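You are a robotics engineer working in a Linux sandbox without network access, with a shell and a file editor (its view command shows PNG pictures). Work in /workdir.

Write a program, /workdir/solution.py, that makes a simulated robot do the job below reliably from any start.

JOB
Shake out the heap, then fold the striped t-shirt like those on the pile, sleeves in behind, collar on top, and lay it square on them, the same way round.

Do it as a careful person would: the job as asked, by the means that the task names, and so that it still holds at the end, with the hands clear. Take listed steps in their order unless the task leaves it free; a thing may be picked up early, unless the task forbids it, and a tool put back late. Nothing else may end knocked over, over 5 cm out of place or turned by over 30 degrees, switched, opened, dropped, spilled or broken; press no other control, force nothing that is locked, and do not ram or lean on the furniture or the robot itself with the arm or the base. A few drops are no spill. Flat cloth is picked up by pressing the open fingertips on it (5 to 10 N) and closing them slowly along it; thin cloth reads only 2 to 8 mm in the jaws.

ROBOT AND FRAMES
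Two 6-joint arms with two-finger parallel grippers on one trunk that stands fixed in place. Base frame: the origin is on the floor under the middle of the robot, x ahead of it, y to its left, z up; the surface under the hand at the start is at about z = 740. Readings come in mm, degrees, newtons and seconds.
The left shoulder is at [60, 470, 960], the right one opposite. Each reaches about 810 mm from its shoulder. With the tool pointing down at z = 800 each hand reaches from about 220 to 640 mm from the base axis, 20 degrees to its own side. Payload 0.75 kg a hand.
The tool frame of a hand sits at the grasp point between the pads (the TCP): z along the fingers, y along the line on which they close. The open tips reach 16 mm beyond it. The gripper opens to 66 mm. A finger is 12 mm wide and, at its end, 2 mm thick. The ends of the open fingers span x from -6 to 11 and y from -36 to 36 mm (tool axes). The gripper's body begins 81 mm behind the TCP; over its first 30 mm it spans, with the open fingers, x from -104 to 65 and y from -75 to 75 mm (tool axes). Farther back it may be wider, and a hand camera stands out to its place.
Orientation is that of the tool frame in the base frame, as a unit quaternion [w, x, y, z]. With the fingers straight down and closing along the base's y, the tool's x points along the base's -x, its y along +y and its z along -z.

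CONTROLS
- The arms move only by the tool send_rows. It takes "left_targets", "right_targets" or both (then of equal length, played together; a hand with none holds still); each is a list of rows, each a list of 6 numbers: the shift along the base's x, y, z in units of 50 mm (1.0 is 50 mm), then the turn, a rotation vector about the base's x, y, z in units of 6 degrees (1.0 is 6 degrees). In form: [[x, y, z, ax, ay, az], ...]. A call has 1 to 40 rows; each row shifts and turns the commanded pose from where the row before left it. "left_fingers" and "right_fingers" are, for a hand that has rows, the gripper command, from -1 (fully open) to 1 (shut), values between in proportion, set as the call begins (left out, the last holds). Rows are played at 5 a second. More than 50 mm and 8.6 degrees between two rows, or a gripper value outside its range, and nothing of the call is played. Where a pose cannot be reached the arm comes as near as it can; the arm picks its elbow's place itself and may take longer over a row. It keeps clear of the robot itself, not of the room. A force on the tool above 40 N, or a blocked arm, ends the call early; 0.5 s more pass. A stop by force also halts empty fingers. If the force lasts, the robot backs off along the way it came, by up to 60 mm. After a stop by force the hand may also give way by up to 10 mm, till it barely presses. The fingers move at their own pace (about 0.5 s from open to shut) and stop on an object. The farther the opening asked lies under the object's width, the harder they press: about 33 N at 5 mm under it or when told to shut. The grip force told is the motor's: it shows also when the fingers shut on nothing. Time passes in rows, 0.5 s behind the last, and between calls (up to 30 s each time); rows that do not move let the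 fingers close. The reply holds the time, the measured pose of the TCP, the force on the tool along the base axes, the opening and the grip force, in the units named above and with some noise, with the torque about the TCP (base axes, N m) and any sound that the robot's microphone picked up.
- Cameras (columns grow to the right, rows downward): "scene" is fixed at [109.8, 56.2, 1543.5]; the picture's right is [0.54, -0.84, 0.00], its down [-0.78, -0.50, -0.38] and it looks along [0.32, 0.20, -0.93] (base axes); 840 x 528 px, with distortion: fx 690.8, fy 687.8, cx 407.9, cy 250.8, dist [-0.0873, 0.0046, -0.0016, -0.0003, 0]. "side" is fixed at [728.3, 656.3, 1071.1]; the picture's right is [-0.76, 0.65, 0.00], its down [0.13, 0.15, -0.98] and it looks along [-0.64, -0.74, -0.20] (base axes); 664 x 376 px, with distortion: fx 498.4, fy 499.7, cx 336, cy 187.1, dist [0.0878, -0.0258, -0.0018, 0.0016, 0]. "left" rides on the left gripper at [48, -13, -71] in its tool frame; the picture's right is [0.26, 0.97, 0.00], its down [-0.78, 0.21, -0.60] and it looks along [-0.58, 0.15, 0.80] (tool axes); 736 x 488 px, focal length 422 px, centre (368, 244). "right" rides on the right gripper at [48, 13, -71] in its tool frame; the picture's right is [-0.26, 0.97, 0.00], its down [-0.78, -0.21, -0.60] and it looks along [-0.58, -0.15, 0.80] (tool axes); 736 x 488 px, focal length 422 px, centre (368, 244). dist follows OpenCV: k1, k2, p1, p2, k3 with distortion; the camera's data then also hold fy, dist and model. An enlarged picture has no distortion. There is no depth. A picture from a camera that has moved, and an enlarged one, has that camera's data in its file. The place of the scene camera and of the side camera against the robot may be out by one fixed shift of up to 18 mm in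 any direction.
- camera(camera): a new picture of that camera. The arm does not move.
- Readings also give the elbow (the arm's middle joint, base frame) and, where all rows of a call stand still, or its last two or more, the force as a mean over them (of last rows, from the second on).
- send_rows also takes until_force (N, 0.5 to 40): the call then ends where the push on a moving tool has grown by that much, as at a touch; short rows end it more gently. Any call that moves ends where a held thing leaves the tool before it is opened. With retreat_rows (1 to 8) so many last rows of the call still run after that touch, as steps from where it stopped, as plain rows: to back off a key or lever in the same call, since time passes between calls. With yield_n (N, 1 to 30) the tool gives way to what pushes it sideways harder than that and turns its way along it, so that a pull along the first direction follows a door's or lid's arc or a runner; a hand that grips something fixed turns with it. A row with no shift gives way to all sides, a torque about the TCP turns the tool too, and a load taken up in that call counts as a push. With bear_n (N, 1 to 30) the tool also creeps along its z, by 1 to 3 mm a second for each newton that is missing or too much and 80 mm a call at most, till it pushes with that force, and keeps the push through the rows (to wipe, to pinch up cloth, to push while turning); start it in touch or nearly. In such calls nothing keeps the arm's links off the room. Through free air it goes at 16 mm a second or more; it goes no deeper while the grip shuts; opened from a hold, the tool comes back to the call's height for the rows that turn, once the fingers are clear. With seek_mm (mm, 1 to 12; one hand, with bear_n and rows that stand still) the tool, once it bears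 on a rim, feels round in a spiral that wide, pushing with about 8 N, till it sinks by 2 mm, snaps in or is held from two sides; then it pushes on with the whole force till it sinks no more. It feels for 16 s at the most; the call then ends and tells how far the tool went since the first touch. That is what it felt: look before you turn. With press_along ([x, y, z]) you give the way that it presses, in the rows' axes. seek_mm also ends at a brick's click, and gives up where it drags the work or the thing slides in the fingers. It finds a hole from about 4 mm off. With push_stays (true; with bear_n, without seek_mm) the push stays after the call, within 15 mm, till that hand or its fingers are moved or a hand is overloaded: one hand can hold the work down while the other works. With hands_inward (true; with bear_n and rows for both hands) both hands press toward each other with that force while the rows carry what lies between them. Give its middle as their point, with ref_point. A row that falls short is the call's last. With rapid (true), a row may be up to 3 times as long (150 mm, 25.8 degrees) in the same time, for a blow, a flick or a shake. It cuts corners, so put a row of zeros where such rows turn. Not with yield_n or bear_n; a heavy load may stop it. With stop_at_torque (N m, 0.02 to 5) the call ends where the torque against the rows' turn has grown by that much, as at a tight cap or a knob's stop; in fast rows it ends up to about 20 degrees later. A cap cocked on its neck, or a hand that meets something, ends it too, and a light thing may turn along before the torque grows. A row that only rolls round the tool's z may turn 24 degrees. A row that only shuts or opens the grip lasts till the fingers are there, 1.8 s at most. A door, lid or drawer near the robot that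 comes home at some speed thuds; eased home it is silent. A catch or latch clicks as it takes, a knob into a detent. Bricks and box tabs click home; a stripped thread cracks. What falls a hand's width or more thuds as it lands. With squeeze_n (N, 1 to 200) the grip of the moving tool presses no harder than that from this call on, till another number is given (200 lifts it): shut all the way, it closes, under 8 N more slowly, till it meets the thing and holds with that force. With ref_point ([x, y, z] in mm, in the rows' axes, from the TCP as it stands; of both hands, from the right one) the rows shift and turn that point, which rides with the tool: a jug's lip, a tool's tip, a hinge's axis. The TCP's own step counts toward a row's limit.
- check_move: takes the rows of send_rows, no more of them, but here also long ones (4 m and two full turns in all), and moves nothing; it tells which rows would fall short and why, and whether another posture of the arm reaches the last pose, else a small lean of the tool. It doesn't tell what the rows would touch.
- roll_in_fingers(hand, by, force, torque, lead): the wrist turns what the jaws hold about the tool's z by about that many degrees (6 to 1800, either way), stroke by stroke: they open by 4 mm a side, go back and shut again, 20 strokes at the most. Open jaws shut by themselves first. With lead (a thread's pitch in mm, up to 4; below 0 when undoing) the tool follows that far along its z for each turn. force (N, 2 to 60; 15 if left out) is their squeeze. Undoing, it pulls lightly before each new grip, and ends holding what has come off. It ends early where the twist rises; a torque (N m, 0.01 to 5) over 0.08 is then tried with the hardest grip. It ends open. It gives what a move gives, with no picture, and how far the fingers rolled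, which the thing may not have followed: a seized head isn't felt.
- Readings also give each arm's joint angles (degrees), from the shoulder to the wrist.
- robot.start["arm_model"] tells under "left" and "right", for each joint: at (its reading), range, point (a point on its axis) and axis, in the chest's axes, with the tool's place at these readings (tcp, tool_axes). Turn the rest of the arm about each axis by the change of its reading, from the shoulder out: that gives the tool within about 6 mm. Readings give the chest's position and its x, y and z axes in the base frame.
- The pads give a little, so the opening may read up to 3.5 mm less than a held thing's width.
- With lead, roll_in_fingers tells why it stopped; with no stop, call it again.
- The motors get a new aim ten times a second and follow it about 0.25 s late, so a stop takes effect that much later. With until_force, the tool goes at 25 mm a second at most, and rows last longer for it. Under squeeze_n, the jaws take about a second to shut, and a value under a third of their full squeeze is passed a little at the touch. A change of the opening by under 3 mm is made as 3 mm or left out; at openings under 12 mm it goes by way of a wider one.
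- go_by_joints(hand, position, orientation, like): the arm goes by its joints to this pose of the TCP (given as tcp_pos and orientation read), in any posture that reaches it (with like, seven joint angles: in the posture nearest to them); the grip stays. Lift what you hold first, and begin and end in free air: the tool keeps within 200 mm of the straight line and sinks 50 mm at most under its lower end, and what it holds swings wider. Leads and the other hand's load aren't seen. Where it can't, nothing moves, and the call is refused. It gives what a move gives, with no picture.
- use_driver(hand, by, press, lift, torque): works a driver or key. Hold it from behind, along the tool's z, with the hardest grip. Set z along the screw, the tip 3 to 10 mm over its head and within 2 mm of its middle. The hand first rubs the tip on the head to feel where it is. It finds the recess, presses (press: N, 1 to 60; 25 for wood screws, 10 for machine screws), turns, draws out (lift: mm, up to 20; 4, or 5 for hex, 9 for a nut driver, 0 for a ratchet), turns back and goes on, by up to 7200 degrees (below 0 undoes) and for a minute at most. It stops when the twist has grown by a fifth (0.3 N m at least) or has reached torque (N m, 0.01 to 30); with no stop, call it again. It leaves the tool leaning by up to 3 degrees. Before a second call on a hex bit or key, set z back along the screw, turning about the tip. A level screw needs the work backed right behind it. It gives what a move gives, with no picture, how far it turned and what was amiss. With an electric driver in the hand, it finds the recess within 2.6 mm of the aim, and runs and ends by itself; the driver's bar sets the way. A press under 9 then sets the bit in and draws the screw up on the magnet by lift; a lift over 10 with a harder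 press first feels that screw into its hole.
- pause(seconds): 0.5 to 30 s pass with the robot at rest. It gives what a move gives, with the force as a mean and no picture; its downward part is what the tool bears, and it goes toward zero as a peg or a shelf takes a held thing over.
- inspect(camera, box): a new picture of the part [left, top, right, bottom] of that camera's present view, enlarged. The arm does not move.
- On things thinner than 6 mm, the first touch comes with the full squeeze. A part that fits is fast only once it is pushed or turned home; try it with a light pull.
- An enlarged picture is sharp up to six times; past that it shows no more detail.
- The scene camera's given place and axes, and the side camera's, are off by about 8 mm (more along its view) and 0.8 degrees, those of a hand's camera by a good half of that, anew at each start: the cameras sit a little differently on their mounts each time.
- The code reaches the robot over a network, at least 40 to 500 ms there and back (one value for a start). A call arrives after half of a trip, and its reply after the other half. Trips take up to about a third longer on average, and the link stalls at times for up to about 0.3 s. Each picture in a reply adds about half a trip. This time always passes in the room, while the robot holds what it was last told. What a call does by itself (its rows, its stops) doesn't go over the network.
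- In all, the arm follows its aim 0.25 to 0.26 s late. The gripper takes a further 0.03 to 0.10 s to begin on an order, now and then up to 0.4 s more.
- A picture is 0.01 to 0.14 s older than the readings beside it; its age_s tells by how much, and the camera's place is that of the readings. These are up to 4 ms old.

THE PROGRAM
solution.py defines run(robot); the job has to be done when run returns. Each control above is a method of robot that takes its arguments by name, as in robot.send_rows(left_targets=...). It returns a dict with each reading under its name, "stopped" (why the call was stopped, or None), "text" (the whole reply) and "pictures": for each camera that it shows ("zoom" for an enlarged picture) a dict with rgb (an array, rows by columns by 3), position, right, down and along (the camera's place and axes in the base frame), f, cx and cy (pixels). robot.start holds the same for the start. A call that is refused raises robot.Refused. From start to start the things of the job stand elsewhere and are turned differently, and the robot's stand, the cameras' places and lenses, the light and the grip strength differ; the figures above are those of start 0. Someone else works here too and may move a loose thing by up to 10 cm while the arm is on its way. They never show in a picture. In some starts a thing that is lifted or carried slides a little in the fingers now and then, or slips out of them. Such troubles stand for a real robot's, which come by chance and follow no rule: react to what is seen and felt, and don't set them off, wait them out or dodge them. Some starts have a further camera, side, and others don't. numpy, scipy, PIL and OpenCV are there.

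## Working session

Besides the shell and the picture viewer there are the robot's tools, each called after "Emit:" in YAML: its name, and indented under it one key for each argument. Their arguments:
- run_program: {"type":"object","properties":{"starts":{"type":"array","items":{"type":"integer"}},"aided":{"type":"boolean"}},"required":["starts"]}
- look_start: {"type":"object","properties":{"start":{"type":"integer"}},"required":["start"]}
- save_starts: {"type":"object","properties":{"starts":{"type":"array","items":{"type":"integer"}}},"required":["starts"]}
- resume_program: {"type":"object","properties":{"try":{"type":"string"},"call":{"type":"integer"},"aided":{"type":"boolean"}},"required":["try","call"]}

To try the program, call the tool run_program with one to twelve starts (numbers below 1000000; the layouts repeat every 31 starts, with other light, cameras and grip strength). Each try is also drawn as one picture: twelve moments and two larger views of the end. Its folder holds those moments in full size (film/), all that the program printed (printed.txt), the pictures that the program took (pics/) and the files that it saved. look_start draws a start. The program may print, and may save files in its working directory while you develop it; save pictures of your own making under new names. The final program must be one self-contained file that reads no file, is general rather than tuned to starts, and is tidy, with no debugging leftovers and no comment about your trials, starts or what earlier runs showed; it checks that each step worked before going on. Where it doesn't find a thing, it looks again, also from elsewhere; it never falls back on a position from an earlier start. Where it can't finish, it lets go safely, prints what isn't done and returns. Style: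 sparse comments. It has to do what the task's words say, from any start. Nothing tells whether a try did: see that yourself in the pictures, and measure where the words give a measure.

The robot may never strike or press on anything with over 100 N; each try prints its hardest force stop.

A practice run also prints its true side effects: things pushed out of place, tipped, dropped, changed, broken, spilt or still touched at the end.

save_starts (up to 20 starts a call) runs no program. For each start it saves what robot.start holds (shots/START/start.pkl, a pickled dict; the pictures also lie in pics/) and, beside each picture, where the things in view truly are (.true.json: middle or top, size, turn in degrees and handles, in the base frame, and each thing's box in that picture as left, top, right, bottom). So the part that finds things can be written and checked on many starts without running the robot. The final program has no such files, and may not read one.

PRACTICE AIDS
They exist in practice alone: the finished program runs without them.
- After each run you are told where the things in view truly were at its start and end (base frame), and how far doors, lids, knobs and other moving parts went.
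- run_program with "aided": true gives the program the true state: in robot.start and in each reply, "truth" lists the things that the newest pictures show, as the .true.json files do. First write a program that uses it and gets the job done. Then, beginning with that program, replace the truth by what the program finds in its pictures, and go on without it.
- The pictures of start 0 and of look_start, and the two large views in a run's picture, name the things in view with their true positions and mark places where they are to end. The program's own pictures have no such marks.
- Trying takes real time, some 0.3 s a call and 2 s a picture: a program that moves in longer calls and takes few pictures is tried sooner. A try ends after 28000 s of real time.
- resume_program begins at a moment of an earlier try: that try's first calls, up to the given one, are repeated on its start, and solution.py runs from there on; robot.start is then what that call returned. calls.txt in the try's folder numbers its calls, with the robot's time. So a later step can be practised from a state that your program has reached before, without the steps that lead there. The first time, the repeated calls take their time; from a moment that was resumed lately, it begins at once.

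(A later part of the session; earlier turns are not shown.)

View /workdir/view/m.jpg

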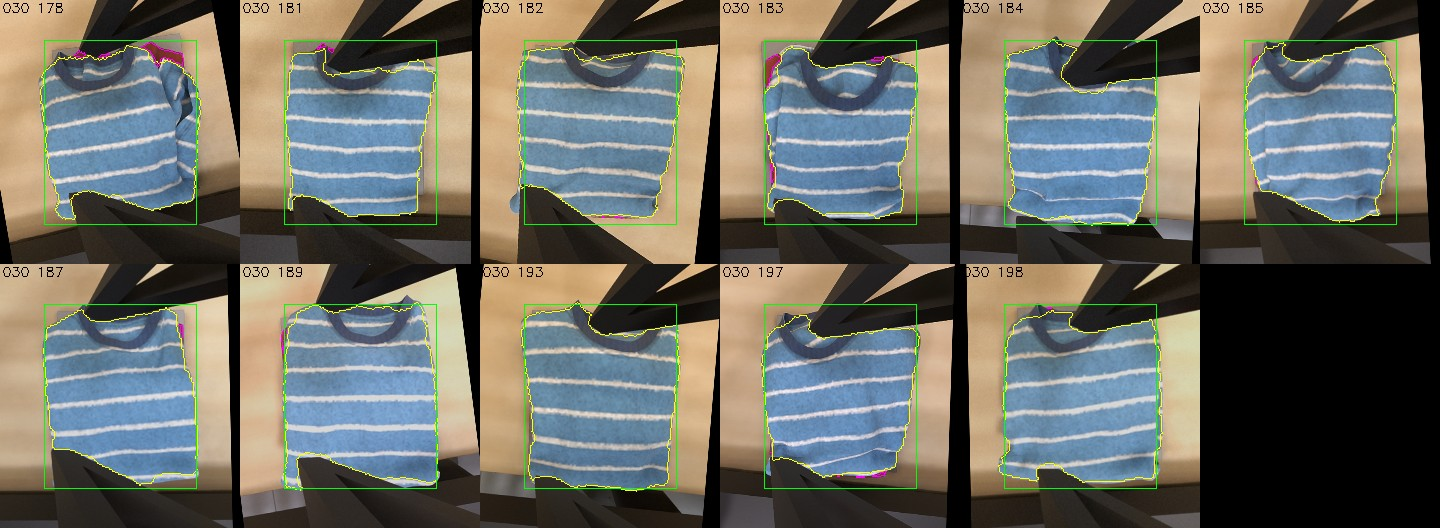

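```bash
cd /workdir; cat dev/core.py
```

```text
"""Shake out the striped t-shirt, fold it and lay it on the pile.

Lengths are mm and angles degrees, in the base frame. A pose is that of the fingertips.
"""
import time  #D
from contextlib import suppress

import cv2
import numpy as np
from scipy.optimize import minimize
from scipy.spatial.transform import Rotation

TABLE = 740.0
HANDS = ("left", "right")
SIDE = {"left": 1.0, "right": -1.0}
UP = np.array([0.0, 0.0, 1.0])
TIP = 16.0
JAW = 66.0
PILE = (229.0, 189.0)
PILE_TOP = 811.0
GRIPPER_BODY = np.array([[x, y * k, z] for x, y in ((65, 15), (20, 75), (-20, 75), (-104, 10))
                         for k in (-1, 1) for z in (-97, -127)], float)
np.set_printoptions(suppress=True, precision=0, linewidth=200)  #D
LOG = open("log.txt", "w")  #D
def log(*a): print(*a, file=LOG, flush=True)  #D
def truth(reply, name): return next((t for t in reply.get("truth") or [] if name in t["name"]), None)  #D


class Trouble(Exception):
    """A step did not work."""


class Mess(Trouble):
    """The shirt has to be shaken out anew."""


def unit(v):
    return np.asarray(v, float) / (np.linalg.norm(v) + 1e-12)


def heading(v):
    return float(np.degrees(np.arctan2(v[1], v[0])))


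def way(angle):
    return np.array([np.cos(np.radians(angle)), np.sin(np.radians(angle)), 0.0])


def wrap(angle, span=360.0):
    return (angle + span / 2) % span - span / 2


def turned(rotvec):
    return cv2.Rodrigues(np.asarray(rotvec, float))[0]


def turn_between(start, end):
    return Rotation.from_matrix(end @ start.T).as_rotvec()


class Frame:
    """A place and a heading on a level surface; call it with (ahead, left, up)."""

    def __init__(self, origin, angle, z=TABLE):
        self.origin = np.array([origin[0], origin[1], z], float)
        self.angle = float(angle)
        self.ahead, self.left = way(angle), way(angle + 90)

    def __call__(self, ahead=0.0, left=0.0, up=0.0):
        return self.origin + self.ahead * ahead + self.left * left + UP * up

    def local(self, points):
        return (np.asarray(points)[..., :2] - self.origin[:2]) @ np.array([self.ahead[:2], self.left[:2]]).T

    def __repr__(self): return f"({self.origin[0]:.0f},{self.origin[1]:.0f} @{self.angle:.1f})"  #D


def leaned(rot, lean, toward):
    return turned(way(toward - 90) * np.radians(lean)) @ rot


def tool(yaw=0.0, lean=0.0, toward=None):
    """The tool pointing down, turned by yaw, its tip leaning toward a heading (by default the yaw)."""
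    return leaned(turned(UP * np.radians(yaw)) @ np.diag([-1.0, 1.0, -1.0]), lean, yaw if toward is None else toward)


def shoulder(hand):
    return np.array([60.0, 470.0 * SIDE[hand], 960.0])


def margin(hand, tip, rot):
    """About how far a pose lies inside the arm's reach."""
    upper_arm, forearm, wrist_to_tip = 305.9, 300.0, 215.7
    wrist = tip - rot[:, 2] * wrist_to_tip - shoulder(hand)
    out, dist = np.hypot(wrist[0], wrist[1]), np.linalg.norm(wrist)
    if dist > 604:
        return 604 - dist
    cosine = (upper_arm ** 2 + dist ** 2 - forearm ** 2) / (2 * upper_arm * dist)
    tilt = np.arctan2(out, wrist[2]) - np.arccos(np.clip(cosine, -1, 1))
    elbow = upper_arm * (np.sin(tilt) * unit([wrist[0], wrist[1], 0]) + np.cos(tilt) * UP)
    bend = np.degrees(np.arccos(np.clip(unit(wrist - elbow) @ rot[:, 2], -1, 1)))
    return min(604 - dist, (81.3 - np.degrees(tilt)) * 2, (126 - bend) * 3, out - 70)


def within_reach(hand, tip, rot, need=12.0):
    """The orientation, tipped away from the shoulder as far as reaching the point needs."""
    away = unit(tip - shoulder(hand))
    axis = unit(np.cross(rot[:, 2], away))
    most = np.arccos(np.clip(rot[:, 2] @ away, -1, 1))
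    tries = (turned(axis * angle) @ rot for angle in np.arange(0, most, 0.015))
    return next((r for r in tries if margin(hand, tip, r) >= need), turned(axis * most) @ rot)


def base_gap(tip, rot):
    """How far the gripper's body stays from the robot's own base plate."""
    body = tip + GRIPPER_BODY @ rot.T
    return np.maximum(body[:, 0] - 184, body[:, 2] - 847).min()


def level_grip(hand, tip, yaw, lean=0.0, slack=30):
    """The (yaw, lean) nearest to the wanted ones that reaches the point with both fingertips level."""
    pressed, need = tip - UP * 7, np.interp(tip[0], [280, 450], [12, 22])

    def cost(option):
        rot = tool(*option)
        lack = max(0.0, need - margin(hand, tip, rot)) + max(0.0, -base_gap(pressed, rot))
        return abs(option[0] - yaw) * 1.2 + abs(option[1] - lean) + 30 * lack

    return min(((yaw + off, tilt) for off in range(-slack, slack + 1, 5) for tilt in range(-32, 33, 2)), key=cost)


class Arms:
    def __init__(self, robot):
        self.robot = robot
        self.last = robot.start
        self.aim = {h: self.pose(h) for h in HANDS}
        self.t0 = time.time()  #D

    def pose(self, hand):
        w, x, y, z = self.last[hand + "_orientation"]
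        rot = Rotation.from_quat([x, y, z, w]).as_matrix()
        return np.array(self.last[hand + "_tcp_pos"], float) + rot[:, 2] * TIP, rot

    def width(self, hand):
        return self.last[hand + "_gripper_width"]

    def _between(self, start, end, step, turn):
        """Reachable poses on the straight way between two sets of poses."""
        spin = {h: turn_between(start[h][1], end[h][1]) for h in end}
        count = max(max(np.linalg.norm(end[h][0] - start[h][0]) / step, np.degrees(np.linalg.norm(spin[h])) / turn)
                    for h in end)
        count = max(1, int(np.ceil(count - 1e-6)))
        for k in range(1, count + 1):
            yield {h: (start[h][0] + (end[h][0] - start[h][0]) * k / count, turned(spin[h] * k / count) @ start[h][1])
                   for h in end}

    def path(self, points, step=44.0, opening=None, **extra):
        """Go through the points, each a dict of hand: (tip, orientation); a point may carry its own step."""
        hands = [h for h in HANDS if any(h in p for p in points)]
        turn = 24.0 if extra.get("rapid") else 8.0
        rows = {h: [] for h in hands}
        wanted = {h: self.aim[h] for h in hands}
        for point in points:
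            goal = {h: point.get(h, wanted[h]) for h in hands}
            pace = point.get("step", step)
            for poses in self._between(wanted, goal, pace, turn):
                poses = {h: (tip, within_reach(h, tip, rot)) for h, (tip, rot) in poses.items()}
                for row in list(self._between(dict(self.aim), poses, pace, turn)):
                    for h, (tip, rot) in row.items():
                        shift = tip - rot[:, 2] * TIP - self.aim[h][0] + self.aim[h][1][:, 2] * TIP
                        rows[h].append([*shift / 50, *np.degrees(turn_between(self.aim[h][1], rot)) / 6])
                        self.aim[h] = (tip, rot)
            wanted = goal
        if opening is not None:
            extra.update({h + "_fingers": 1 - 2 * opening / JAW for h in hands})
        for first in range(0, len(rows[hands[0]]), 40):
            self._send({h: rows[h][first:first + 40] for h in hands}, **extra)

    def move(self, poses, **how):
        self.path([poses], **how)

    def _send(self, rows, **extra):
        self._call(rows, self.robot.send_rows, **{h + "_targets": r for h, r in rows.items()}, **extra)

    def _call(self, hands, control, **arguments):
        try:
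            self.last = control(**arguments)
            fault = self.last["stopped"] or ("out of reach" in self.last["text"] and "out of reach")
        except self.robot.Refused as refusal:
            fault = refusal
        if fault:
            self.say("!!")  #D
            self.aim.update({h: self.pose(h) for h in hands})
            raise Trouble(f"a move was cut short ({fault})")

    def settle(self, hand, tip, rot):
        """Go to a pose by the joints, which also clears what a stopped move left between aim and command."""
        x, y, z, w = Rotation.from_matrix(rot).as_quat()
        self._call([hand], self.robot.go_by_joints, hand=hand, position=list(tip - rot[:, 2] * TIP),
                   orientation=[w, x, y, z], like=[0, -10, 0, 100, 0, 85, 0])
        self.aim[hand] = (tip, rot)

    def fingers(self, hands, opening):
        self._send({h: [[0] * 6] for h in hands}, **{h + "_fingers": 1 - 2 * opening / JAW for h in hands})

    def wait(self, hands, rows):
        self._send({h: [[0] * 6] * rows for h in hands})

    def shifted(self, hands, by):
        return {h: (self.aim[h][0] + by, self.aim[h][1]) for h in hands}

    def say(self, tag=""):  #D
        r = self.last  #D
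        log(f"{tag} t={r['t']} real={time.time()-self.t0:.0f}", *[f"{h[0]}:{self.pose(h)[0]} e{self.pose(h)[0]-self.aim[h][0]} F{np.array(r[h+'_ft_force'])} w{r[h+'_gripper_width']}" for h in HANDS])  #D
        extra = [l[:170] for l in r['text'].split('\n') if not l.startswith(('t:', 'left_', 'right_', 'chest', 'left joints', 'right joints', 'stops so'))]  #D
        if extra: log('   ', extra)  #D
        s = truth(r, 'striped')  #D
        if s: log('    hem', *np.array(s['own_corners'][:2]), 'slv', *np.array(s['own_corners'][2:]), 'neck', np.array(s['neck']), s['lies_open'], s['top_z'])  #D
```

```bash
cd /workdir; cat dev/vision.py
```

```text
GRID = 2.0
SPOTS = np.dstack(np.meshgrid(np.arange(176, 780, GRID), np.arange(-620, 840, GRID), indexing="ij"))


def project(picture, points):
    """The pixels of points, and whether the picture shows them."""
    offset = points - picture["position"]
    depth = offset @ picture["along"]
    x, y = (offset @ picture[axis] / np.maximum(depth, 1.0) for axis in ("right", "down"))
    k1, k2, p1, p2, k3 = picture.get("dist", np.zeros(5))
    r2 = x * x + y * y
    radial = 1 + r2 * (k1 + r2 * (k2 + r2 * k3))
    u = (x * radial + 2 * p1 * x * y + p2 * (r2 + 2 * x * x)) * picture["f"] + picture["cx"]
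    v = (y * radial + 2 * p2 * x * y + p1 * (r2 + 2 * y * y)) * picture.get("fy", picture["f"]) + picture["cy"]
    rows, columns = picture["rgb"].shape[:2]
    return u, v, (depth > 1) & (r2 < 1.5) & (u > 1) & (u < columns - 2) & (v > 1) & (v < rows - 2)


def tints(rgb):
    """Log green-to-red, blue-to-red and brightness, relative to the table's wood."""
    level = np.log(cv2.GaussianBlur(rgb.astype(np.float32), (0, 0), 0.8) + 4)
    tint = np.dstack([level[..., 1] - level[..., 0], level[..., 2] - level[..., 0], level.mean(axis=2)])
    some = tint[::4, ::4].reshape(-1, 3)
    warm = some[(some[:, 0] > -0.5) & (some[:, 0] < 0) & (some[:, 1] < some[:, 0] - 0.07) & (some[:, 2] > 4.2)]
    if len(warm) < 200:
        raise Trouble("the table does not show in the picture")
    return tint - np.median(warm[warm[:, 2] >= np.median(warm[:, 2])], axis=0)


def morph(mask, operation, size):
    disc = cv2.getStructuringElement(cv2.MORPH_ELLIPSE, (int(size / GRID) | 1,) * 2)
    return cv2.morphologyEx(mask.astype(np.uint8), operation, disc) > 0


def blobs(mask, least):
    """The connected parts of a mask with at least this area, largest first."""
    _, labels, stats, _ = cv2.connectedComponentsWithStats(mask.astype(np.uint8))
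    order = 1 + np.argsort(-stats[1:, cv2.CC_STAT_AREA])
    return [labels == k for k in order if stats[k, cv2.CC_STAT_AREA] * GRID ** 2 >= least]


def extreme(points, direction, band=5.0):
    """The middle of the points that lie farthest along a direction."""
    reach = points @ unit(direction[:2])
    return on_table(points[reach > reach.max() - band].mean(axis=0))


def on_table(point):
    return np.array([point[0], point[1], TABLE], float)


class View:
    """A picture laid onto a level plane, with a mask for each kind of thing."""

    def __init__(self, picture, z, shift=(0.0, 0.0)):
        u, v, self.inside = project(picture, np.dstack([SPOTS - shift, np.full(SPOTS.shape[:2], z)]))
        tint = cv2.remap(tints(picture["rgb"]), u.astype(np.float32), v.astype(np.float32), cv2.INTER_LINEAR)
        green, blue, self.light = np.moveaxis(tint, 2, 0)
        cloth = self.inside & (green > 0.15) & ((blue > 0.55) & (self.light > -1.0) | (blue > 0.78) & (self.light > -2.2))
        self.shirt = morph(morph(morph(cloth, cv2.MORPH_OPEN, 4), cv2.MORPH_CLOSE, 20), cv2.MORPH_OPEN, 6)
        self.navy = morph(self.shirt & (self.light < -0.55) & (green < 0.42) & (blue > 0.6), cv2.MORPH_OPEN, 5)
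        self.red = self.inside & (green < -0.33) & (self.light > -1.8)
        self.green = self.inside & (green > 0.25) & (blue < green * 0.9) & (self.light > -1.8)
        self.known = self.inside & (self.shirt | self.red | self.green | (self.light > -1.0))
        self.tint = tint  #D

    def largest(self, mask, name, least=6000):
        found = blobs(mask, least)
        if not found:
            raise Trouble(f"the {name} is not in sight")
        return found[0]

    def shows(self, point, radius=6):
        """Whether the surroundings of a point can be seen."""
        near = np.linalg.norm(SPOTS - point[:2], axis=2) < radius
        return near.any() and self.known[near].all()


def far_ends(points):
    """The two points that lie farthest apart, by the hand on whose side they are."""
    hull = cv2.convexHull(points.astype(np.float32))[:, 0]
    gaps = np.linalg.norm(hull[:, None] - hull, axis=2)
    right, left = sorted(hull[list(np.unravel_index(gaps.argmax(), gaps.shape))], key=lambda p: p[1])
    return {"left": on_table(left), "right": on_table(right)}


def edges(points, frame, stations):
    """The (left, right) edges of an outline at distances along a frame; NaN where it has none."""
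    ahead, left = frame.local(points).T
    cuts = [left[abs(ahead - station) < 4] for station in stations]
    return np.array([(cut.max() + 1, cut.min() - 1) if len(cut) else (np.nan, np.nan) for cut in cuts])


def fit_top(view, mask, angle=None):
    """The frame of the pile's top shirt, of which a part may be hidden; its angle may be known."""
    rim = view.known & morph(mask, cv2.MORPH_GRADIENT, 14)
    points, sign = SPOTS[rim], np.where(mask[rim], 1.0, -1.0)
    half = np.array(PILE) / 2 - (5, 3)

    def misfit(pose):
        ahead, left = Frame(pose, pose[2]).local(points).T
        neckline = half[0] - np.interp(abs(left), [20, 50, 66, 90], [10, 0, 9, 19])
        depth = np.min([half[1] + ahead / 20 - abs(left), half[0] + ahead, neckline - ahead], axis=0)
        return -sign @ np.tanh(depth / 3)

    guesses = []
    for turn in range(-44, 45, 4) if angle is None else [angle]:
        axes = Frame((0, 0), turn)
        low, high = np.percentile(axes.local(points[sign > 0]), [1, 99], axis=0)
        guesses += [(*axes(ahead, left)[:2], turn) for ahead in (low[0] + half[0], high[0] - half[0])
                    for left in (low[1] + half[1], high[1] - half[1])]
    simplex = min(guesses, key=misfit) + np.vstack([np.zeros(3), np.diag([5.0, 5.0, 3.0 * (angle is None)])])
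    pose = minimize(misfit, simplex[0], method="Nelder-Mead", options={"initial_simplex": simplex, "xatol": 0.2}).x
    return Frame(pose, pose[2], PILE_TOP)
```

```bash
cd /workdir; sed -n 1,420p dev/task.py
```

```text
PARK = {h: (np.array([330.0, 560.0 * SIDE[h], 1080.0]), tool()) for h in HANDS}
BOARD_SIDE = 113.5
RUN_PER_DEGREE = 3.3
RUN_PER_DRIFT = 4.3
SHIRT_LENGTH = 423.0
HOLDS = 1.3


def pair(frame, ahead, apart, up, yaw, lean, toward):
    """Mirrored poses of both hands about a frame's middle line; yaw and toward count inward."""
    return {h: (frame(ahead, apart * SIDE[h], up), tool(frame.angle - yaw * SIDE[h], lean, frame.angle - toward * SIDE[h]))
            for h in HANDS}


def reaches(hand, point, grip):
    return margin(hand, point, tool(*grip)) >= 10 and base_gap(point - UP * 7, tool(*grip)) > -3


def free_band(view):
    """The right and left limits of the free table between the shorts and the pile."""
    shorts = [SPOTS[part][:, 1].max() for part in blobs(view.green, 600)]
    pile = [SPOTS[part][:, 1].min() for part in blobs(view.red & (SPOTS[..., 1] > 0), 600)]
    return max([y for y in shorts if y < 0], default=-400.0), min(pile, default=400.0)


class Job:
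    def __init__(self, robot):
        self.robot, self.arms = robot, Arms(robot)
        self.shift = np.zeros(2)
        self.shirt = self.pile = self.home = self.home_from_above = None
        self.shaken = self.stacked = False

    def attempt(self, step, *arguments, tries=3):
        for remaining in reversed(range(tries)):
            try:
                return step(*arguments)
            except Trouble as trouble:
                print(f"{step.__name__}: {trouble}")
                log('TROUBLE', step.__name__, trouble)  #D
                self.let_go()
                if not remaining or isinstance(trouble, Mess):
                    raise

    def let_go(self):
        """Lay down whatever is held and park the hands."""
        arms = self.arms
        holding = [h for h in HANDS if HOLDS / 2 < arms.width(h) < 15 and arms.aim[h][0][2] > TABLE + 120]
        if holding:
            with suppress(Trouble):
                middle = np.mean([arms.aim[h][0] for h in holding], axis=0)
                arms.path([arms.shifted(holding, np.array(spot) - middle)
                           for spot in ((520, 0, max(middle[2], 1080)), (290, 0, TABLE + 35))])
        with suppress(Trouble):
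            arms.fingers(HANDS, 45)
        for h in HANDS:
            with suppress(Trouble):
                arms.move(arms.shifted([h], UP * max(0.0, 980 - arms.aim[h][0][2])))
        for h in HANDS:
            with suppress(Trouble):
                arms.move({h: PARK[h]})
            with suppress(Trouble):
                arms.settle(h, *PARK[h])

    def picture(self, camera):
        reply = self.robot.camera(camera=camera)
        self.arms.last = dict(self.arms.last, truth=reply.get("truth"))  #D
        return reply["pictures"][camera]

    def spy(self, *cameras): [self.picture(c) for c in cameras]  #D
    def look(self, z=TABLE + 6):
        self.arms.move(PARK)
        return View(self.picture("scene"), z, self.shift)

    def find_shirt(self, z=TABLE + 6):
        """A view of the shirt, from a hand if the scene camera has none, and the points that it covers."""
        view = self.look(z)
        for hand in HANDS:
            if not blobs(view.shirt, 12000):
                self.arms.move({**PARK, hand: (np.array([290.0, 130 * SIDE[hand], 1080.0]), tool())}, opening=JAW)
                view = View(self.picture(hand), z)
        return view, SPOTS[view.largest(view.shirt, "shirt")]

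    def look_closely(self, spots):
        """Follow the cloth to its outermost points with the hands' cameras; spots maps hand to (point, outward, yaw)."""
        found, unsure = {h: spots[h][0] for h in spots}, list(spots)
        for hover in (100, 20, 20, 20):
            poses = {}
            for h in unsure:
                rot = within_reach(h, found[h] + UP * 50, tool(spots[h][2]), need=35)
                poses[h] = (np.maximum(found[h] - rot @ (-22, 0, 50), (222, -np.inf, 0)), rot)
            self.arms.path([{h: (tip + UP * hover, rot) for h, (tip, rot) in poses.items()}, poses], opening=JAW)
            for h in poses:
                view, guess = View(self.picture(h), TABLE + 4), found[h]
                near = view.shirt & (np.linalg.norm(SPOTS - guess[:2], axis=2) < 75)
                found[h] = extreme(SPOTS[view.largest(near, "shirt", 300)], spots[h][1])
                log('  peek', h, guess, found[h] - guess)  #D
                if np.linalg.norm(found[h] - guess) < 35:
                    unsure.remove(h)
            if not unsure:
                return found
        raise Trouble("the shirt is not where it was seen")

    def pinch(self, grips, middle=None, opening=40.0, hover=130.0, wanted=HOLDS, give=0.0):
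        """Pinch up the cloth; grips maps hand to (point, (yaw, lean)).

        A catch thinner than wanted is tried again, deeper and nearer to the cloth's middle. With give, the press
        slants toward the shoulder, so that leaning fingertips do not wedge on the bare table.
        """
        def at(up):
            poses = {}
            for h in thin:
                point, grip = grips[h]
                inward = 0 if middle is None else unit(middle - point) * 9 * misses
                slant = way(heading(point - shoulder(h))) * give * min(up - 3, 9)
                poses[h] = (point + inward + slant + UP * up, tool(*grip))
            return poses

        arms, thin = self.arms, list(grips)
        log('  grips', grips)  #D
        for misses, depth in enumerate((7, 11, 13)):
            wide = min(JAW, opening + 6 * misses)
            if misses:
                arms.fingers(thin, wide)
            try:
                arms.path([at(28 if misses else hover), at(12), dict(at(-depth), step=10)], opening=wide)
                arms.say('press')  #D
                arms.fingers(thin, 0)
            except Trouble:
                if any(np.linalg.norm(arms.pose(h)[0] - at(3)[h][0]) > 20 for h in thin):
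                    raise
                arms.fingers(thin, 0)
            arms.say('shut')  #D
            thin = [h for h in thin if arms.width(h) < (HOLDS if misses else wanted)]
            if not thin:
                return
        raise Trouble("the fingers did not catch the cloth")

    def check_hold(self):
        if min(self.arms.width(h) for h in HANDS) < HOLDS / 2:
            raise Trouble("the cloth slipped from the fingers")

    def release(self, hands, opening):
        self.arms.fingers(hands, opening)
        self.arms.move(self.arms.shifted(hands, UP * 110))

    def shake(self, top, depth, times):
        top = {h: (tip, within_reach(h, tip, rot)) for h, (tip, rot) in top.items()}
        low = {h: (tip - UP * depth, rot) for h, (tip, rot) in top.items()}
        self.arms.path([low, low, top, top] * times, step=148, rapid=True)
        self.check_hold()

    def look_down(self, post, z):
        """The left hand's view straight down from a post over the table."""
        rot = tool(-105, -37, -90)
        self.arms.move({"left": (post - rot @ (48, -13, -87), rot)}, opening=JAW)
        return View(self.picture("left"), z)

    def see_pile(self, post=None):
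        """The pile's top as the scene camera sees it, or the left hand's from a post; None if too little shows."""
        z = PILE_TOP + (15 if self.stacked else -5)
        view = self.look(z) if post is None else self.look_down(post, z)
        tops = blobs(view.shirt if self.stacked else view.red, 0.35 * PILE[0] * PILE[1])
        top = fit_top(view, tops[0], self.pile.angle if self.stacked and self.pile else None) if tops else None
        t = truth(self.arms.last, 'red t') or truth(self.arms.last, 'board'); log('  pile', post, top, t and (t['centre'], t['yaw'] + 90))  #D
        return top

    def find_pile(self):
        """Look for the pile, with the hand too if need be."""
        self.pile = self.see_pile()
        if not self.pile:
            sightings = (self.see_pile(np.array([380.0, y, 1150.0])) for y in (520, 340, 680))
            rough = next(filter(None, sightings), None)
            self.pile = rough and self.see_pile(rough(up=280))
        if not self.pile:
            raise Trouble("the pile is not in sight")
        return self.pile

    def note_home(self):
        """Note where the pile stands before it is first pushed."""
        if not self.home:
            self.home_from_above = self.see_pile(self.pile(up=280))
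            if not self.home_from_above:
                raise Trouble("the pile is not where it was seen")
            self.home = self.pile

    def push_board(self, travel, turn, drift):
        """One push of two fingertips on the board's side, which moves it left, round and ahead by so much."""
        self.note_home()
        arms, start, side = self.arms, self.pile, -np.sign(travel)
        most = abs(travel) / np.array([2.9, RUN_PER_DRIFT])
        turn, drift = np.clip((turn, drift), -most, most)
        steer = drift / 0.7  # the fingertips slip along the board a little

        def board(part, drift=steer):
            middle = Frame(start.origin, start.angle + turn * part / 2)
            return Frame(middle(drift * part, travel * part), start.angle + turn * part, PILE_TOP)

        def at(part, gap=0.0, up=6.0, least_y=-np.inf):
            frame = board(part)
            tip = on_table(frame(offset, side * (BOARD_SIDE + gap))) + UP * up
            return {"left": (np.maximum(tip, (0, least_y, 0)), tool(frame.angle - 90 * side, 8))}

        offset = np.clip((115.0 ** 2 * np.radians(turn) + side * BOARD_SIDE * steer) / travel, -80, 80)
        offset += max(0.0, 270 - min(at(part, gap)["left"][0][0] for part in (0, 1) for gap in (0, 45)))
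        log('  push', start, 'travel %.0f turn %.0f drift %.0f offset %.0f' % (travel, turn, drift, offset), '->', board(1, drift))  #D
        # Fingertips that start sliding inward close before the shoulder dig in, so they get a run-up.
        high, over, low, down = (at(0, 45, up, 545 if travel < 0 else -np.inf) for up in (200, 140, 26, 6))
        arms.move({"left": (high["left"][0], tool())}, opening=JAW)
        arms.path([over, low, dict(down, step=10)])
        self.pile = None
        course = [down] * 3 + [at(0, 45)] + [at(part) for part in np.linspace(0, 1, 5)] + [at(1, -5)]
        arms.path(course, step=18, bear_n=1.5, press_along=[0, 0, -1])
        arms.say('pushed')  #D
        above = at(1, 40, 230)["left"][0]
        arms.path([at(1, 20, 22), at(1, 40, 150), {"left": (above, tool())}])
        arms.settle("left", above, tool())
        if self.stacked:
            self.pile = board(1, drift)

    def way_to(self, goal):
        """How far left, round and ahead the pile has to go."""
        pile = self.pile or self.find_pile()
        turn = wrap(goal.angle - pile.angle)
        drift, travel = Frame(pile.origin, pile.angle + turn / 2).local(goal.origin)
        return travel, turn, drift

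    def move_pile(self, goal):
        """Slide the pile on its board to a frame, by way of the left where it has to go far ahead or turn far."""
        for _ in range(7):
            travel, turn, drift = self.way_to(goal)
            if abs(travel) < 15 and abs(drift) < 15 and abs(turn) < 10:
                return
            needed, detour = RUN_PER_DEGREE * abs(turn), RUN_PER_DRIFT * abs(drift) - abs(travel)
            if detour > RUN_PER_DRIFT * 12:
                turn, travel = turn / 2, max(travel, 0) + max(detour / 2, 45)
            elif abs(turn) > 8 and abs(travel) > needed + 40:
                via = Frame(goal.origin, goal.angle - turn / 2)(0, -np.sign(travel) * needed)
                turn, (drift, travel) = 0.0, self.pile.local(via)
            elif abs(travel) < needed * 0.6 and abs(turn) >= 10:
                turn, travel = turn / 2, needed / 2
            self.push_board(travel, turn, drift)
        raise Trouble("the pile's board does not go where it is pushed")

    def make_room(self):
        """Push the pile clear of the shirt, to a place from which it can be pushed in again near enough."""
        for _ in range(4):
            pile = self.find_pile()
            (x, y, _), needed = pile.origin, RUN_PER_DEGREE * abs(pile.angle)
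            too_far = x + needed * np.radians(pile.angle) / 2 - (y - needed - 215) / RUN_PER_DRIFT - 345
            if y > 350 and too_far < 20:
                return
            travel = max(385 - y, needed, min(too_far * RUN_PER_DRIFT / 2, 150))
            self.push_board(*self.way_to(Frame((min(x, 345), y + travel), 0)))
        raise Trouble("the pile's board does not go where it is pushed")

    def sleeve_ends(self):
        """The two ends of a heap, or the far corners of a shirt that was laid down before, and its middle."""
        view, points = self.find_shirt(TABLE + 10)
        ends = {h: extreme(points, np.array([0.7, SIDE[h]])) for h in HANDS} if self.shaken else far_ends(points)
        self.arms.say('heap'); log('  ends', ends, free_band(view), len(points) * 4)  #D
        return ends, on_table(points.mean(axis=0)), free_band(view)

    def shake_out(self):
        """Lift the heap by its sleeves, shake it and lay it down with the hem near."""
        ends, middle, (right, left) = self.sleeve_ends()

        def grip(hand):
            inward = unit(middle - ends[hand])
            point = ends[hand] + inward * 26
            return point, level_grip(hand, point, heading(inward), 20, 60)

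        if not reaches("right", *grip("right")):
            inward = unit(middle - ends["right"])
            point = ends["right"] + inward * 30
            self.pinch({"left": (point, level_grip("left", point, heading(inward) - 180, 0, 40))}, middle)
            pull = unit(on_table((430, -20)) - point) * 85
            self.arms.path([self.arms.shifted(["left"], UP * 30), self.arms.shifted(["left"], UP * 22 + pull)], step=25)
            self.release(["left"], 50)
            ends["right"], middle = ends["right"] + pull, middle + pull / 4
        seen = self.look_closely({h: (ends[h], ends[h] - middle, grip(h)[1][0]) for h in HANDS})
        ends, middle = seen, middle + np.mean([seen[h] - ends[h] for h in HANDS], axis=0)
        self.pinch({h: grip(h) for h in HANDS}, middle, hover=55, give=0.6)
        apart = min(205, np.linalg.norm(ends["left"] - ends["right"]) / 2 - 5) if self.shaken else 205
        lane = Frame((0, np.clip(0, right + 200, left - 290)), 0, 0)

        def hang(x, z, lean=25):
            return pair(lane, x, apart, z, 90, lean if apart > 110 else 38, 60)

        self.shaken = True
        self.arms.path([self.arms.shifted(HANDS, UP * 100), hang(430, 1190)])
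        self.shake(hang(430, 1190), 140, 2)
        self.arms.path([hang(272, 1070), hang(272, 1010), hang(535, 772, 10)])
        self.arms.say('laid')  #D
        self.check_hold()
        self.release(HANDS, 50)

    def hem_corners(self):
        """Find the hem's corners closely, and from them how far off the scene camera places things."""
        view, points = self.find_shirt()
        outward = {h: np.array([-1.0, SIDE[h], 0.0]) for h in HANDS}
        guesses = {h: extreme(points, outward[h]) for h in HANDS}
        self.arms.say('first'); log('  corners', guesses, len(points) * GRID ** 2, free_band(view))  #D
        corners = self.look_closely({h: (guesses[h], outward[h], 0.0) for h in HANDS})
        if not 255 < np.linalg.norm(corners["left"] - corners["right"]) < 345:
            raise Mess("the hem does not lie open")
        errors = [corners[h] - guesses[h] for h in HANDS
                  if view.shows(guesses[h], 16) and np.linalg.norm(corners[h] - guesses[h]) < 35]
        if errors:
            self.shift += np.mean(errors, axis=0)[:2]
        log('  shift', self.shift)  #D
        return corners, free_band(view)[0]

    def spread(self):
        """Lift the shirt by its hem, so that the collar falls free, and lay it out flat with the collar away."""
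        corners, right = self.hem_corners()
        hem = Frame((corners["left"] + corners["right"]) / 2, heading(corners["left"] - corners["right"]) - 90)
        spots = {h: corners[h] + hem.ahead * max(12, 240 - corners[h][0]) - hem.left * SIDE[h] * 21 for h in HANDS}
        self.pinch({h: (spots[h], level_grip(h, spots[h], hem.angle)) for h in HANDS}, hem(130), hover=55, wanted=2.1)
        lane = Frame((0, np.clip(right + 165, 0, 15)), 0, 0)

        def hang(x, z, lean=30):
            return pair(lane, x, 132, z, 15, lean, 30)

        self.arms.path([self.arms.shifted(HANDS, np.array([30.0, 0.0, 70.0])), hang(330, 900, 15), hang(450, 1260)])
        self.shake(hang(450, 1260), 100, 1)
        self.arms.move(hang(645, 1230))
        self.arms.wait(HANDS, 2)
        self.arms.path([hang(645, 1160), hang(280, 800, 10), hang(234, 762, 0)])
        self.arms.say('laid')  #D
        self.check_hold()
        self.release(HANDS, 35)
        self.shirt, length, width, _ = self.outline(318)
        self.arms.say('second')  #D
        if length < SHIRT_LENGTH - 25 or width < 295:
            raise Trouble("the shirt does not lie flat")

    def outline(self, width):
        """The shirt's frame, at the collar's end of its middle line, its length, its body's width and its points.

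        What the camera does not see of it is made up from the size that it should have.
        """
        view = self.look()
        points = SPOTS[view.largest(view.shirt, "shirt")]
        hem, end = np.percentile(points[:, 0], [1.5, 99.9]) + (-6, 2)
        stations = np.arange(hem + 30, end - 25, 8)
        sides = edges(points, Frame((0, 0), 0), stations)
        seen = np.array([[view.shows(np.array([x, y])) for y in both + (12, -12)] for x, both in zip(stations, sides)])
        body = stations < hem + 230
        usable = seen.all(axis=1) | seen.any(axis=1) & body
        if usable.sum() < 12:
            raise Trouble("the shirt's sides are not in sight")
        middles = np.nanmean(np.where(seen, sides - (width / 2, -width / 2), np.nan)[usable], axis=1)
        line, last = np.polyfit(stations[usable], middles, 1), stations[usable].max()
        if not all(view.shows(np.array([end + 12, np.polyval(line, last) + y])) for y in (-45, 45)):
            end = max(end, hem + SHIRT_LENGTH)
        frame = Frame((end, np.polyval(line, (last + end) / 2)), np.degrees(np.arctan(line[0])))
        widths = sides[seen.all(axis=1) & body] @ (1, -1)
        log('  outline', frame, 'hem', hem, 'last', last, *edges(points, frame, [-390, -300, -205, -120, -50]).T)  #D
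        return frame, end - hem, np.median(widths) if len(widths) else width, points

    def fold_side(self, hand):
        """Lift one side along the line of its fold and lower it so that the edge and sleeve slide in beneath."""
        shirt, side, other = self.shirt, SIDE[hand], HANDS[hand == "left"]
        spots = {hand: shirt(min(-41, 602 - shirt.origin[0]), 78 * side),
                 other: shirt(max(-381, 264 - shirt.origin[0]), 80 * side)}
        grips = {h: level_grip(h, spots[h], shirt.angle) for h in HANDS}
        self.pinch({h: (spots[h], grips[h]) for h in HANDS}, shirt(-210, 80 * side), opening=34)
        lifted = {h: tool(*grips[h]) for h in HANDS}
        lowered = {h: leaned(tool(grips[h][0], min(grips[h][1], 0)), 22, shirt.angle - 90 * side) for h in HANDS}
        far, high = (185, 175) if hand == "left" else (165, 150)
        course = ((60, 70, lifted), (far, high, lifted), (far - 42, high - 22, lowered), (55, 45, lowered), (5, 18, lowered))

        def at(inward, up, rots):
            tips = {h: spots[h] - shirt.left * side * inward + UP * up for h in HANDS}
            return {h: (np.minimum(tips[h], (610 - up / 5, np.inf, np.inf)), rots[h]) for h in HANDS}

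        self.arms.path([at(*point) for point in course], step=30)
        self.arms.say('under')  #D
        self.check_hold()
        self.release(HANDS, 22)
        view = self.look()
        wide = shirt.local(SPOTS[view.largest(view.shirt, "shirt")])[:, 1] * side
        self.arms.say('half'); log('  wide', wide.max())  #D
        if wide.max() > 120:
            raise Trouble(f"the {hand} side is not folded in")

    def strip(self):
        shirt, length, width, points = self.outline(176)
        if length < SHIRT_LENGTH - 35 or not 135 < width < 205 or abs(shirt.angle) > 11:
            raise Mess("the shirt is not folded to a straight strip")
        return shirt, points

    def fetch_pile(self):
        """Bring the pile beside the folded strip, where both hands reach it."""
        points = self.strip()[1]
        self.arms.say('strip')  #D
        beside = points[points[:, 0] < 490, 1].max() + 126
        for _ in range(4):
            travel, turn, drift = self.way_to(Frame((np.clip(self.find_pile().origin[0], 330, 340), beside), 0))
            if travel > -28:
                return
            if abs(turn) > 8 and travel < -RUN_PER_DEGREE * abs(turn) - 100:
                travel, drift = -RUN_PER_DEGREE * abs(turn), 0.0
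            self.push_board(travel, turn, drift)
        raise Trouble("the pile's board does not go where it is pushed")

    def hang_over(self, frame, ahead, up, apart=48, yaw=-110, lean=45):
        """Both hands close together and leaning apart, turned no farther to the right than the wrists allow."""
        spin = turned(UP * np.radians(max(0.0, -2 - frame.angle)))
        return {h: (tip, spin @ rot) for h, (tip, rot) in pair(frame, ahead, apart, up, yaw, lean, 80).items()}

    def lay_on_pile(self, hem, collar):
        """Lower the hanging shirt at the pile's far end and draw its fold to the near end.

        The hem half stays where it touches down and the collar half follows the hands; each is aimed so many mm left.
        """
        arms = self.arms
```

```bash
cd /workdir; sed -n 420,900p dev/task.py
```

```text
        def at(aim, *spot):
            return self.hang_over(Frame(self.pile(-91), self.pile.angle + np.degrees(aim / 200), PILE_TOP), *spot)

        while hem > -45 and np.linalg.norm(at(hem, 206, 234)["right"][0] - shoulder("right")) > 797:
            hem -= 3
        arms.path([at(hem, 188, 280), at(hem, 206, 234)], step=35)
        arms.say('over'); log('  aim %.0f %.0f' % (hem, collar))  #D
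        self.check_hold()
        sag = {h: UP * (arms.aim[h][0] - arms.pose(h)[0])[2] for h in HANDS}
        course = (at(hem, 206, 208), at(hem, 98, 88), at(collar, 38, 45, 54, -95, 36), at(collar, 0, 22, 57, -85, 30))
        arms.path([{h: (tip + sag[h], rot) for h, (tip, rot) in poses.items()} for poses in course], step=35)
        arms.say('placed')  #D

    def see_halves(self):
        """How far left of the pile's middle the hem half and the collar half of the laid shirt lie."""
        view, pile = View(self.picture("scene"), PILE_TOP + 18, self.shift), self.pile
        shirt = view.largest(view.shirt, "shirt", 3000)
        stations = np.arange(30, 90, 8)
        sides, marks = edges(SPOTS[shirt], pile, stations), {}
        for hand, edge in zip(HANDS, sides.T):
            seen = [y * SIDE[hand] for x, y in zip(stations, edge) if view.shows(pile(x, y + 10 * SIDE[hand]), 5)]
            if seen:
                marks[hand] = (np.percentile(seen, 75) - PILE[1] / 2) * SIDE[hand]
        for patch in blobs(view.navy & shirt, 400)[:1]:
            left, right = np.percentile(pile.local(SPOTS[patch])[:, 1], [98, 2])
            if left - right > 70:
                marks["collar"] = (left + right) / 2
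        log('  marks', {k: round(v) for k, v in marks.items()}, 'end %.0f' % pile.local(SPOTS[shirt])[:, 0].max())  #D
        known = list(marks.values()) or [0.0]
        left, right = marks.get("left", max(known)), marks.get("right", min(known))
        middle, play = (left + right) / 2, max(0.0, (left - right) / 2 - 6)
        if len(known) < 2:  # one mark alone may only mean a narrow or a wide shirt
            middle -= np.clip(middle, -10, 10)
        apart = np.clip(marks.get("collar", middle) - middle, -play, play)
        return np.array([middle - apart, middle + apart])

    def stack(self):
        """Lift the strip by its middle, so that it folds in half, and lay it on the pile, anew while it lies askew."""
        shirt = self.strip()[0]
        middle = Frame(shirt(-226), shirt.angle)
        self.pinch({"left": (middle(0, 54), (middle.angle + 90, -5)), "right": (middle(0, -54), (middle.angle - 90, -28))},
                   opening=62, wanted=5.0)
        self.arms.path([self.hang_over(middle, 30, 70, 54, -90, 20), self.hang_over(middle, 50, 335)], step=35)
        self.arms.say('up')  #D
        self.check_hold()
        aims = np.zeros(2)
        for slack in (10, 11, 15, np.inf):
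            self.lay_on_pile(*aims)
            off = self.see_halves()
            log('  off', off)  #D
            if abs(off).max() < slack:
                break
            aims = np.clip(aims - 0.8 * off, -30, 30)
            self.arms.path([self.hang_over(self.pile, -53, 55, 54, -95, 36), self.hang_over(self.pile, 20, 130)], step=35)
        self.stacked = True
        self.release(HANDS, 26)

    def lies_square(self):
        """Whether the folded shirt has the pile's size, covers it and shows its collar in the middle of the far end."""
        self.arms.move(PARK)
        self.arms.say('bundle'); self.picture('scene')  #D
        try: self.picture('side')  #D
        except self.robot.Refused: pass  #D
        view = self.look_down(self.pile(up=280), PILE_TOP + 15)
        shirt, collar, both = (self.pile.local(SPOTS[view.largest(mask, "folded shirt", 400)])
                               for mask in (view.shirt, view.navy, morph(view.shirt | view.red, cv2.MORPH_CLOSE, 14)))
        (low, high), rim = (np.percentile(points, [0.1, 99.9], axis=0) for points in (shirt, both))
        ahead, left = collar.mean(axis=0) - (low + high) / 2
        log('BUNDLE', self.pile, 'size', high - low, 'bare', *(rim - (low, high)), 'collar %.0f %.0f' % (ahead, left), 'fill %.2f' % (len(shirt) * 4 / np.prod(high - low)))  #D
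        return abs(high - low - PILE).max() < 25 and abs(rim - (low, high)).max() < 25 and ahead > 50 and abs(left) < 25

    def put_pile_back(self):
        """Push the pile to where it stood, as the left hand sees it from the same place as then."""
        goal = self.home
        for slack in (22, 28, 34):
            self.move_pile(goal)
            seen = self.see_pile(self.home(up=280))
            if not seen:
                self.find_pile()
                continue
            off = seen.origin - self.home_from_above.origin
            self.pile = Frame((self.home.origin[0] + off[0], self.pile.origin[1]), seen.angle, PILE_TOP)
            goal = Frame(self.pile.origin - off, self.home.angle)
            log('  back', self.home, 'off', off)  #D
            if np.linalg.norm(off) < slack:
                self.arms.move(PARK)
                self.arms.say('end')  #D
                return
        raise Trouble("the pile's board does not go where it is pushed")

    def fold_and_stack(self):
        self.attempt(self.make_room)
        self.attempt(self.shake_out)
        self.attempt(self.spread)
        for hand in HANDS:
            self.attempt(self.fold_side, hand, tries=2)
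        self.attempt(self.fetch_pile, tries=4)
        self.attempt(self.stack, tries=2)


def run(robot):
    job = Job(robot)
    for _ in range(3):
        with suppress(Trouble):
            job.fold_and_stack()
        if job.stacked:
            break
    try:
        if not job.stacked:
            print("Not done: the shirt is not folded and on the pile.")
        elif not job.attempt(job.lies_square):
            print("Not done: the shirt is on the pile, but not square with its edges.")
    except Trouble as trouble:
        print(f"Not sure that the shirt lies square, as {trouble}.")
    try:
        if job.home:
            job.attempt(job.put_pile_back)
    except Trouble as trouble:
        print(f"Not done: the pile is not back in its place, as {trouble}.")
```

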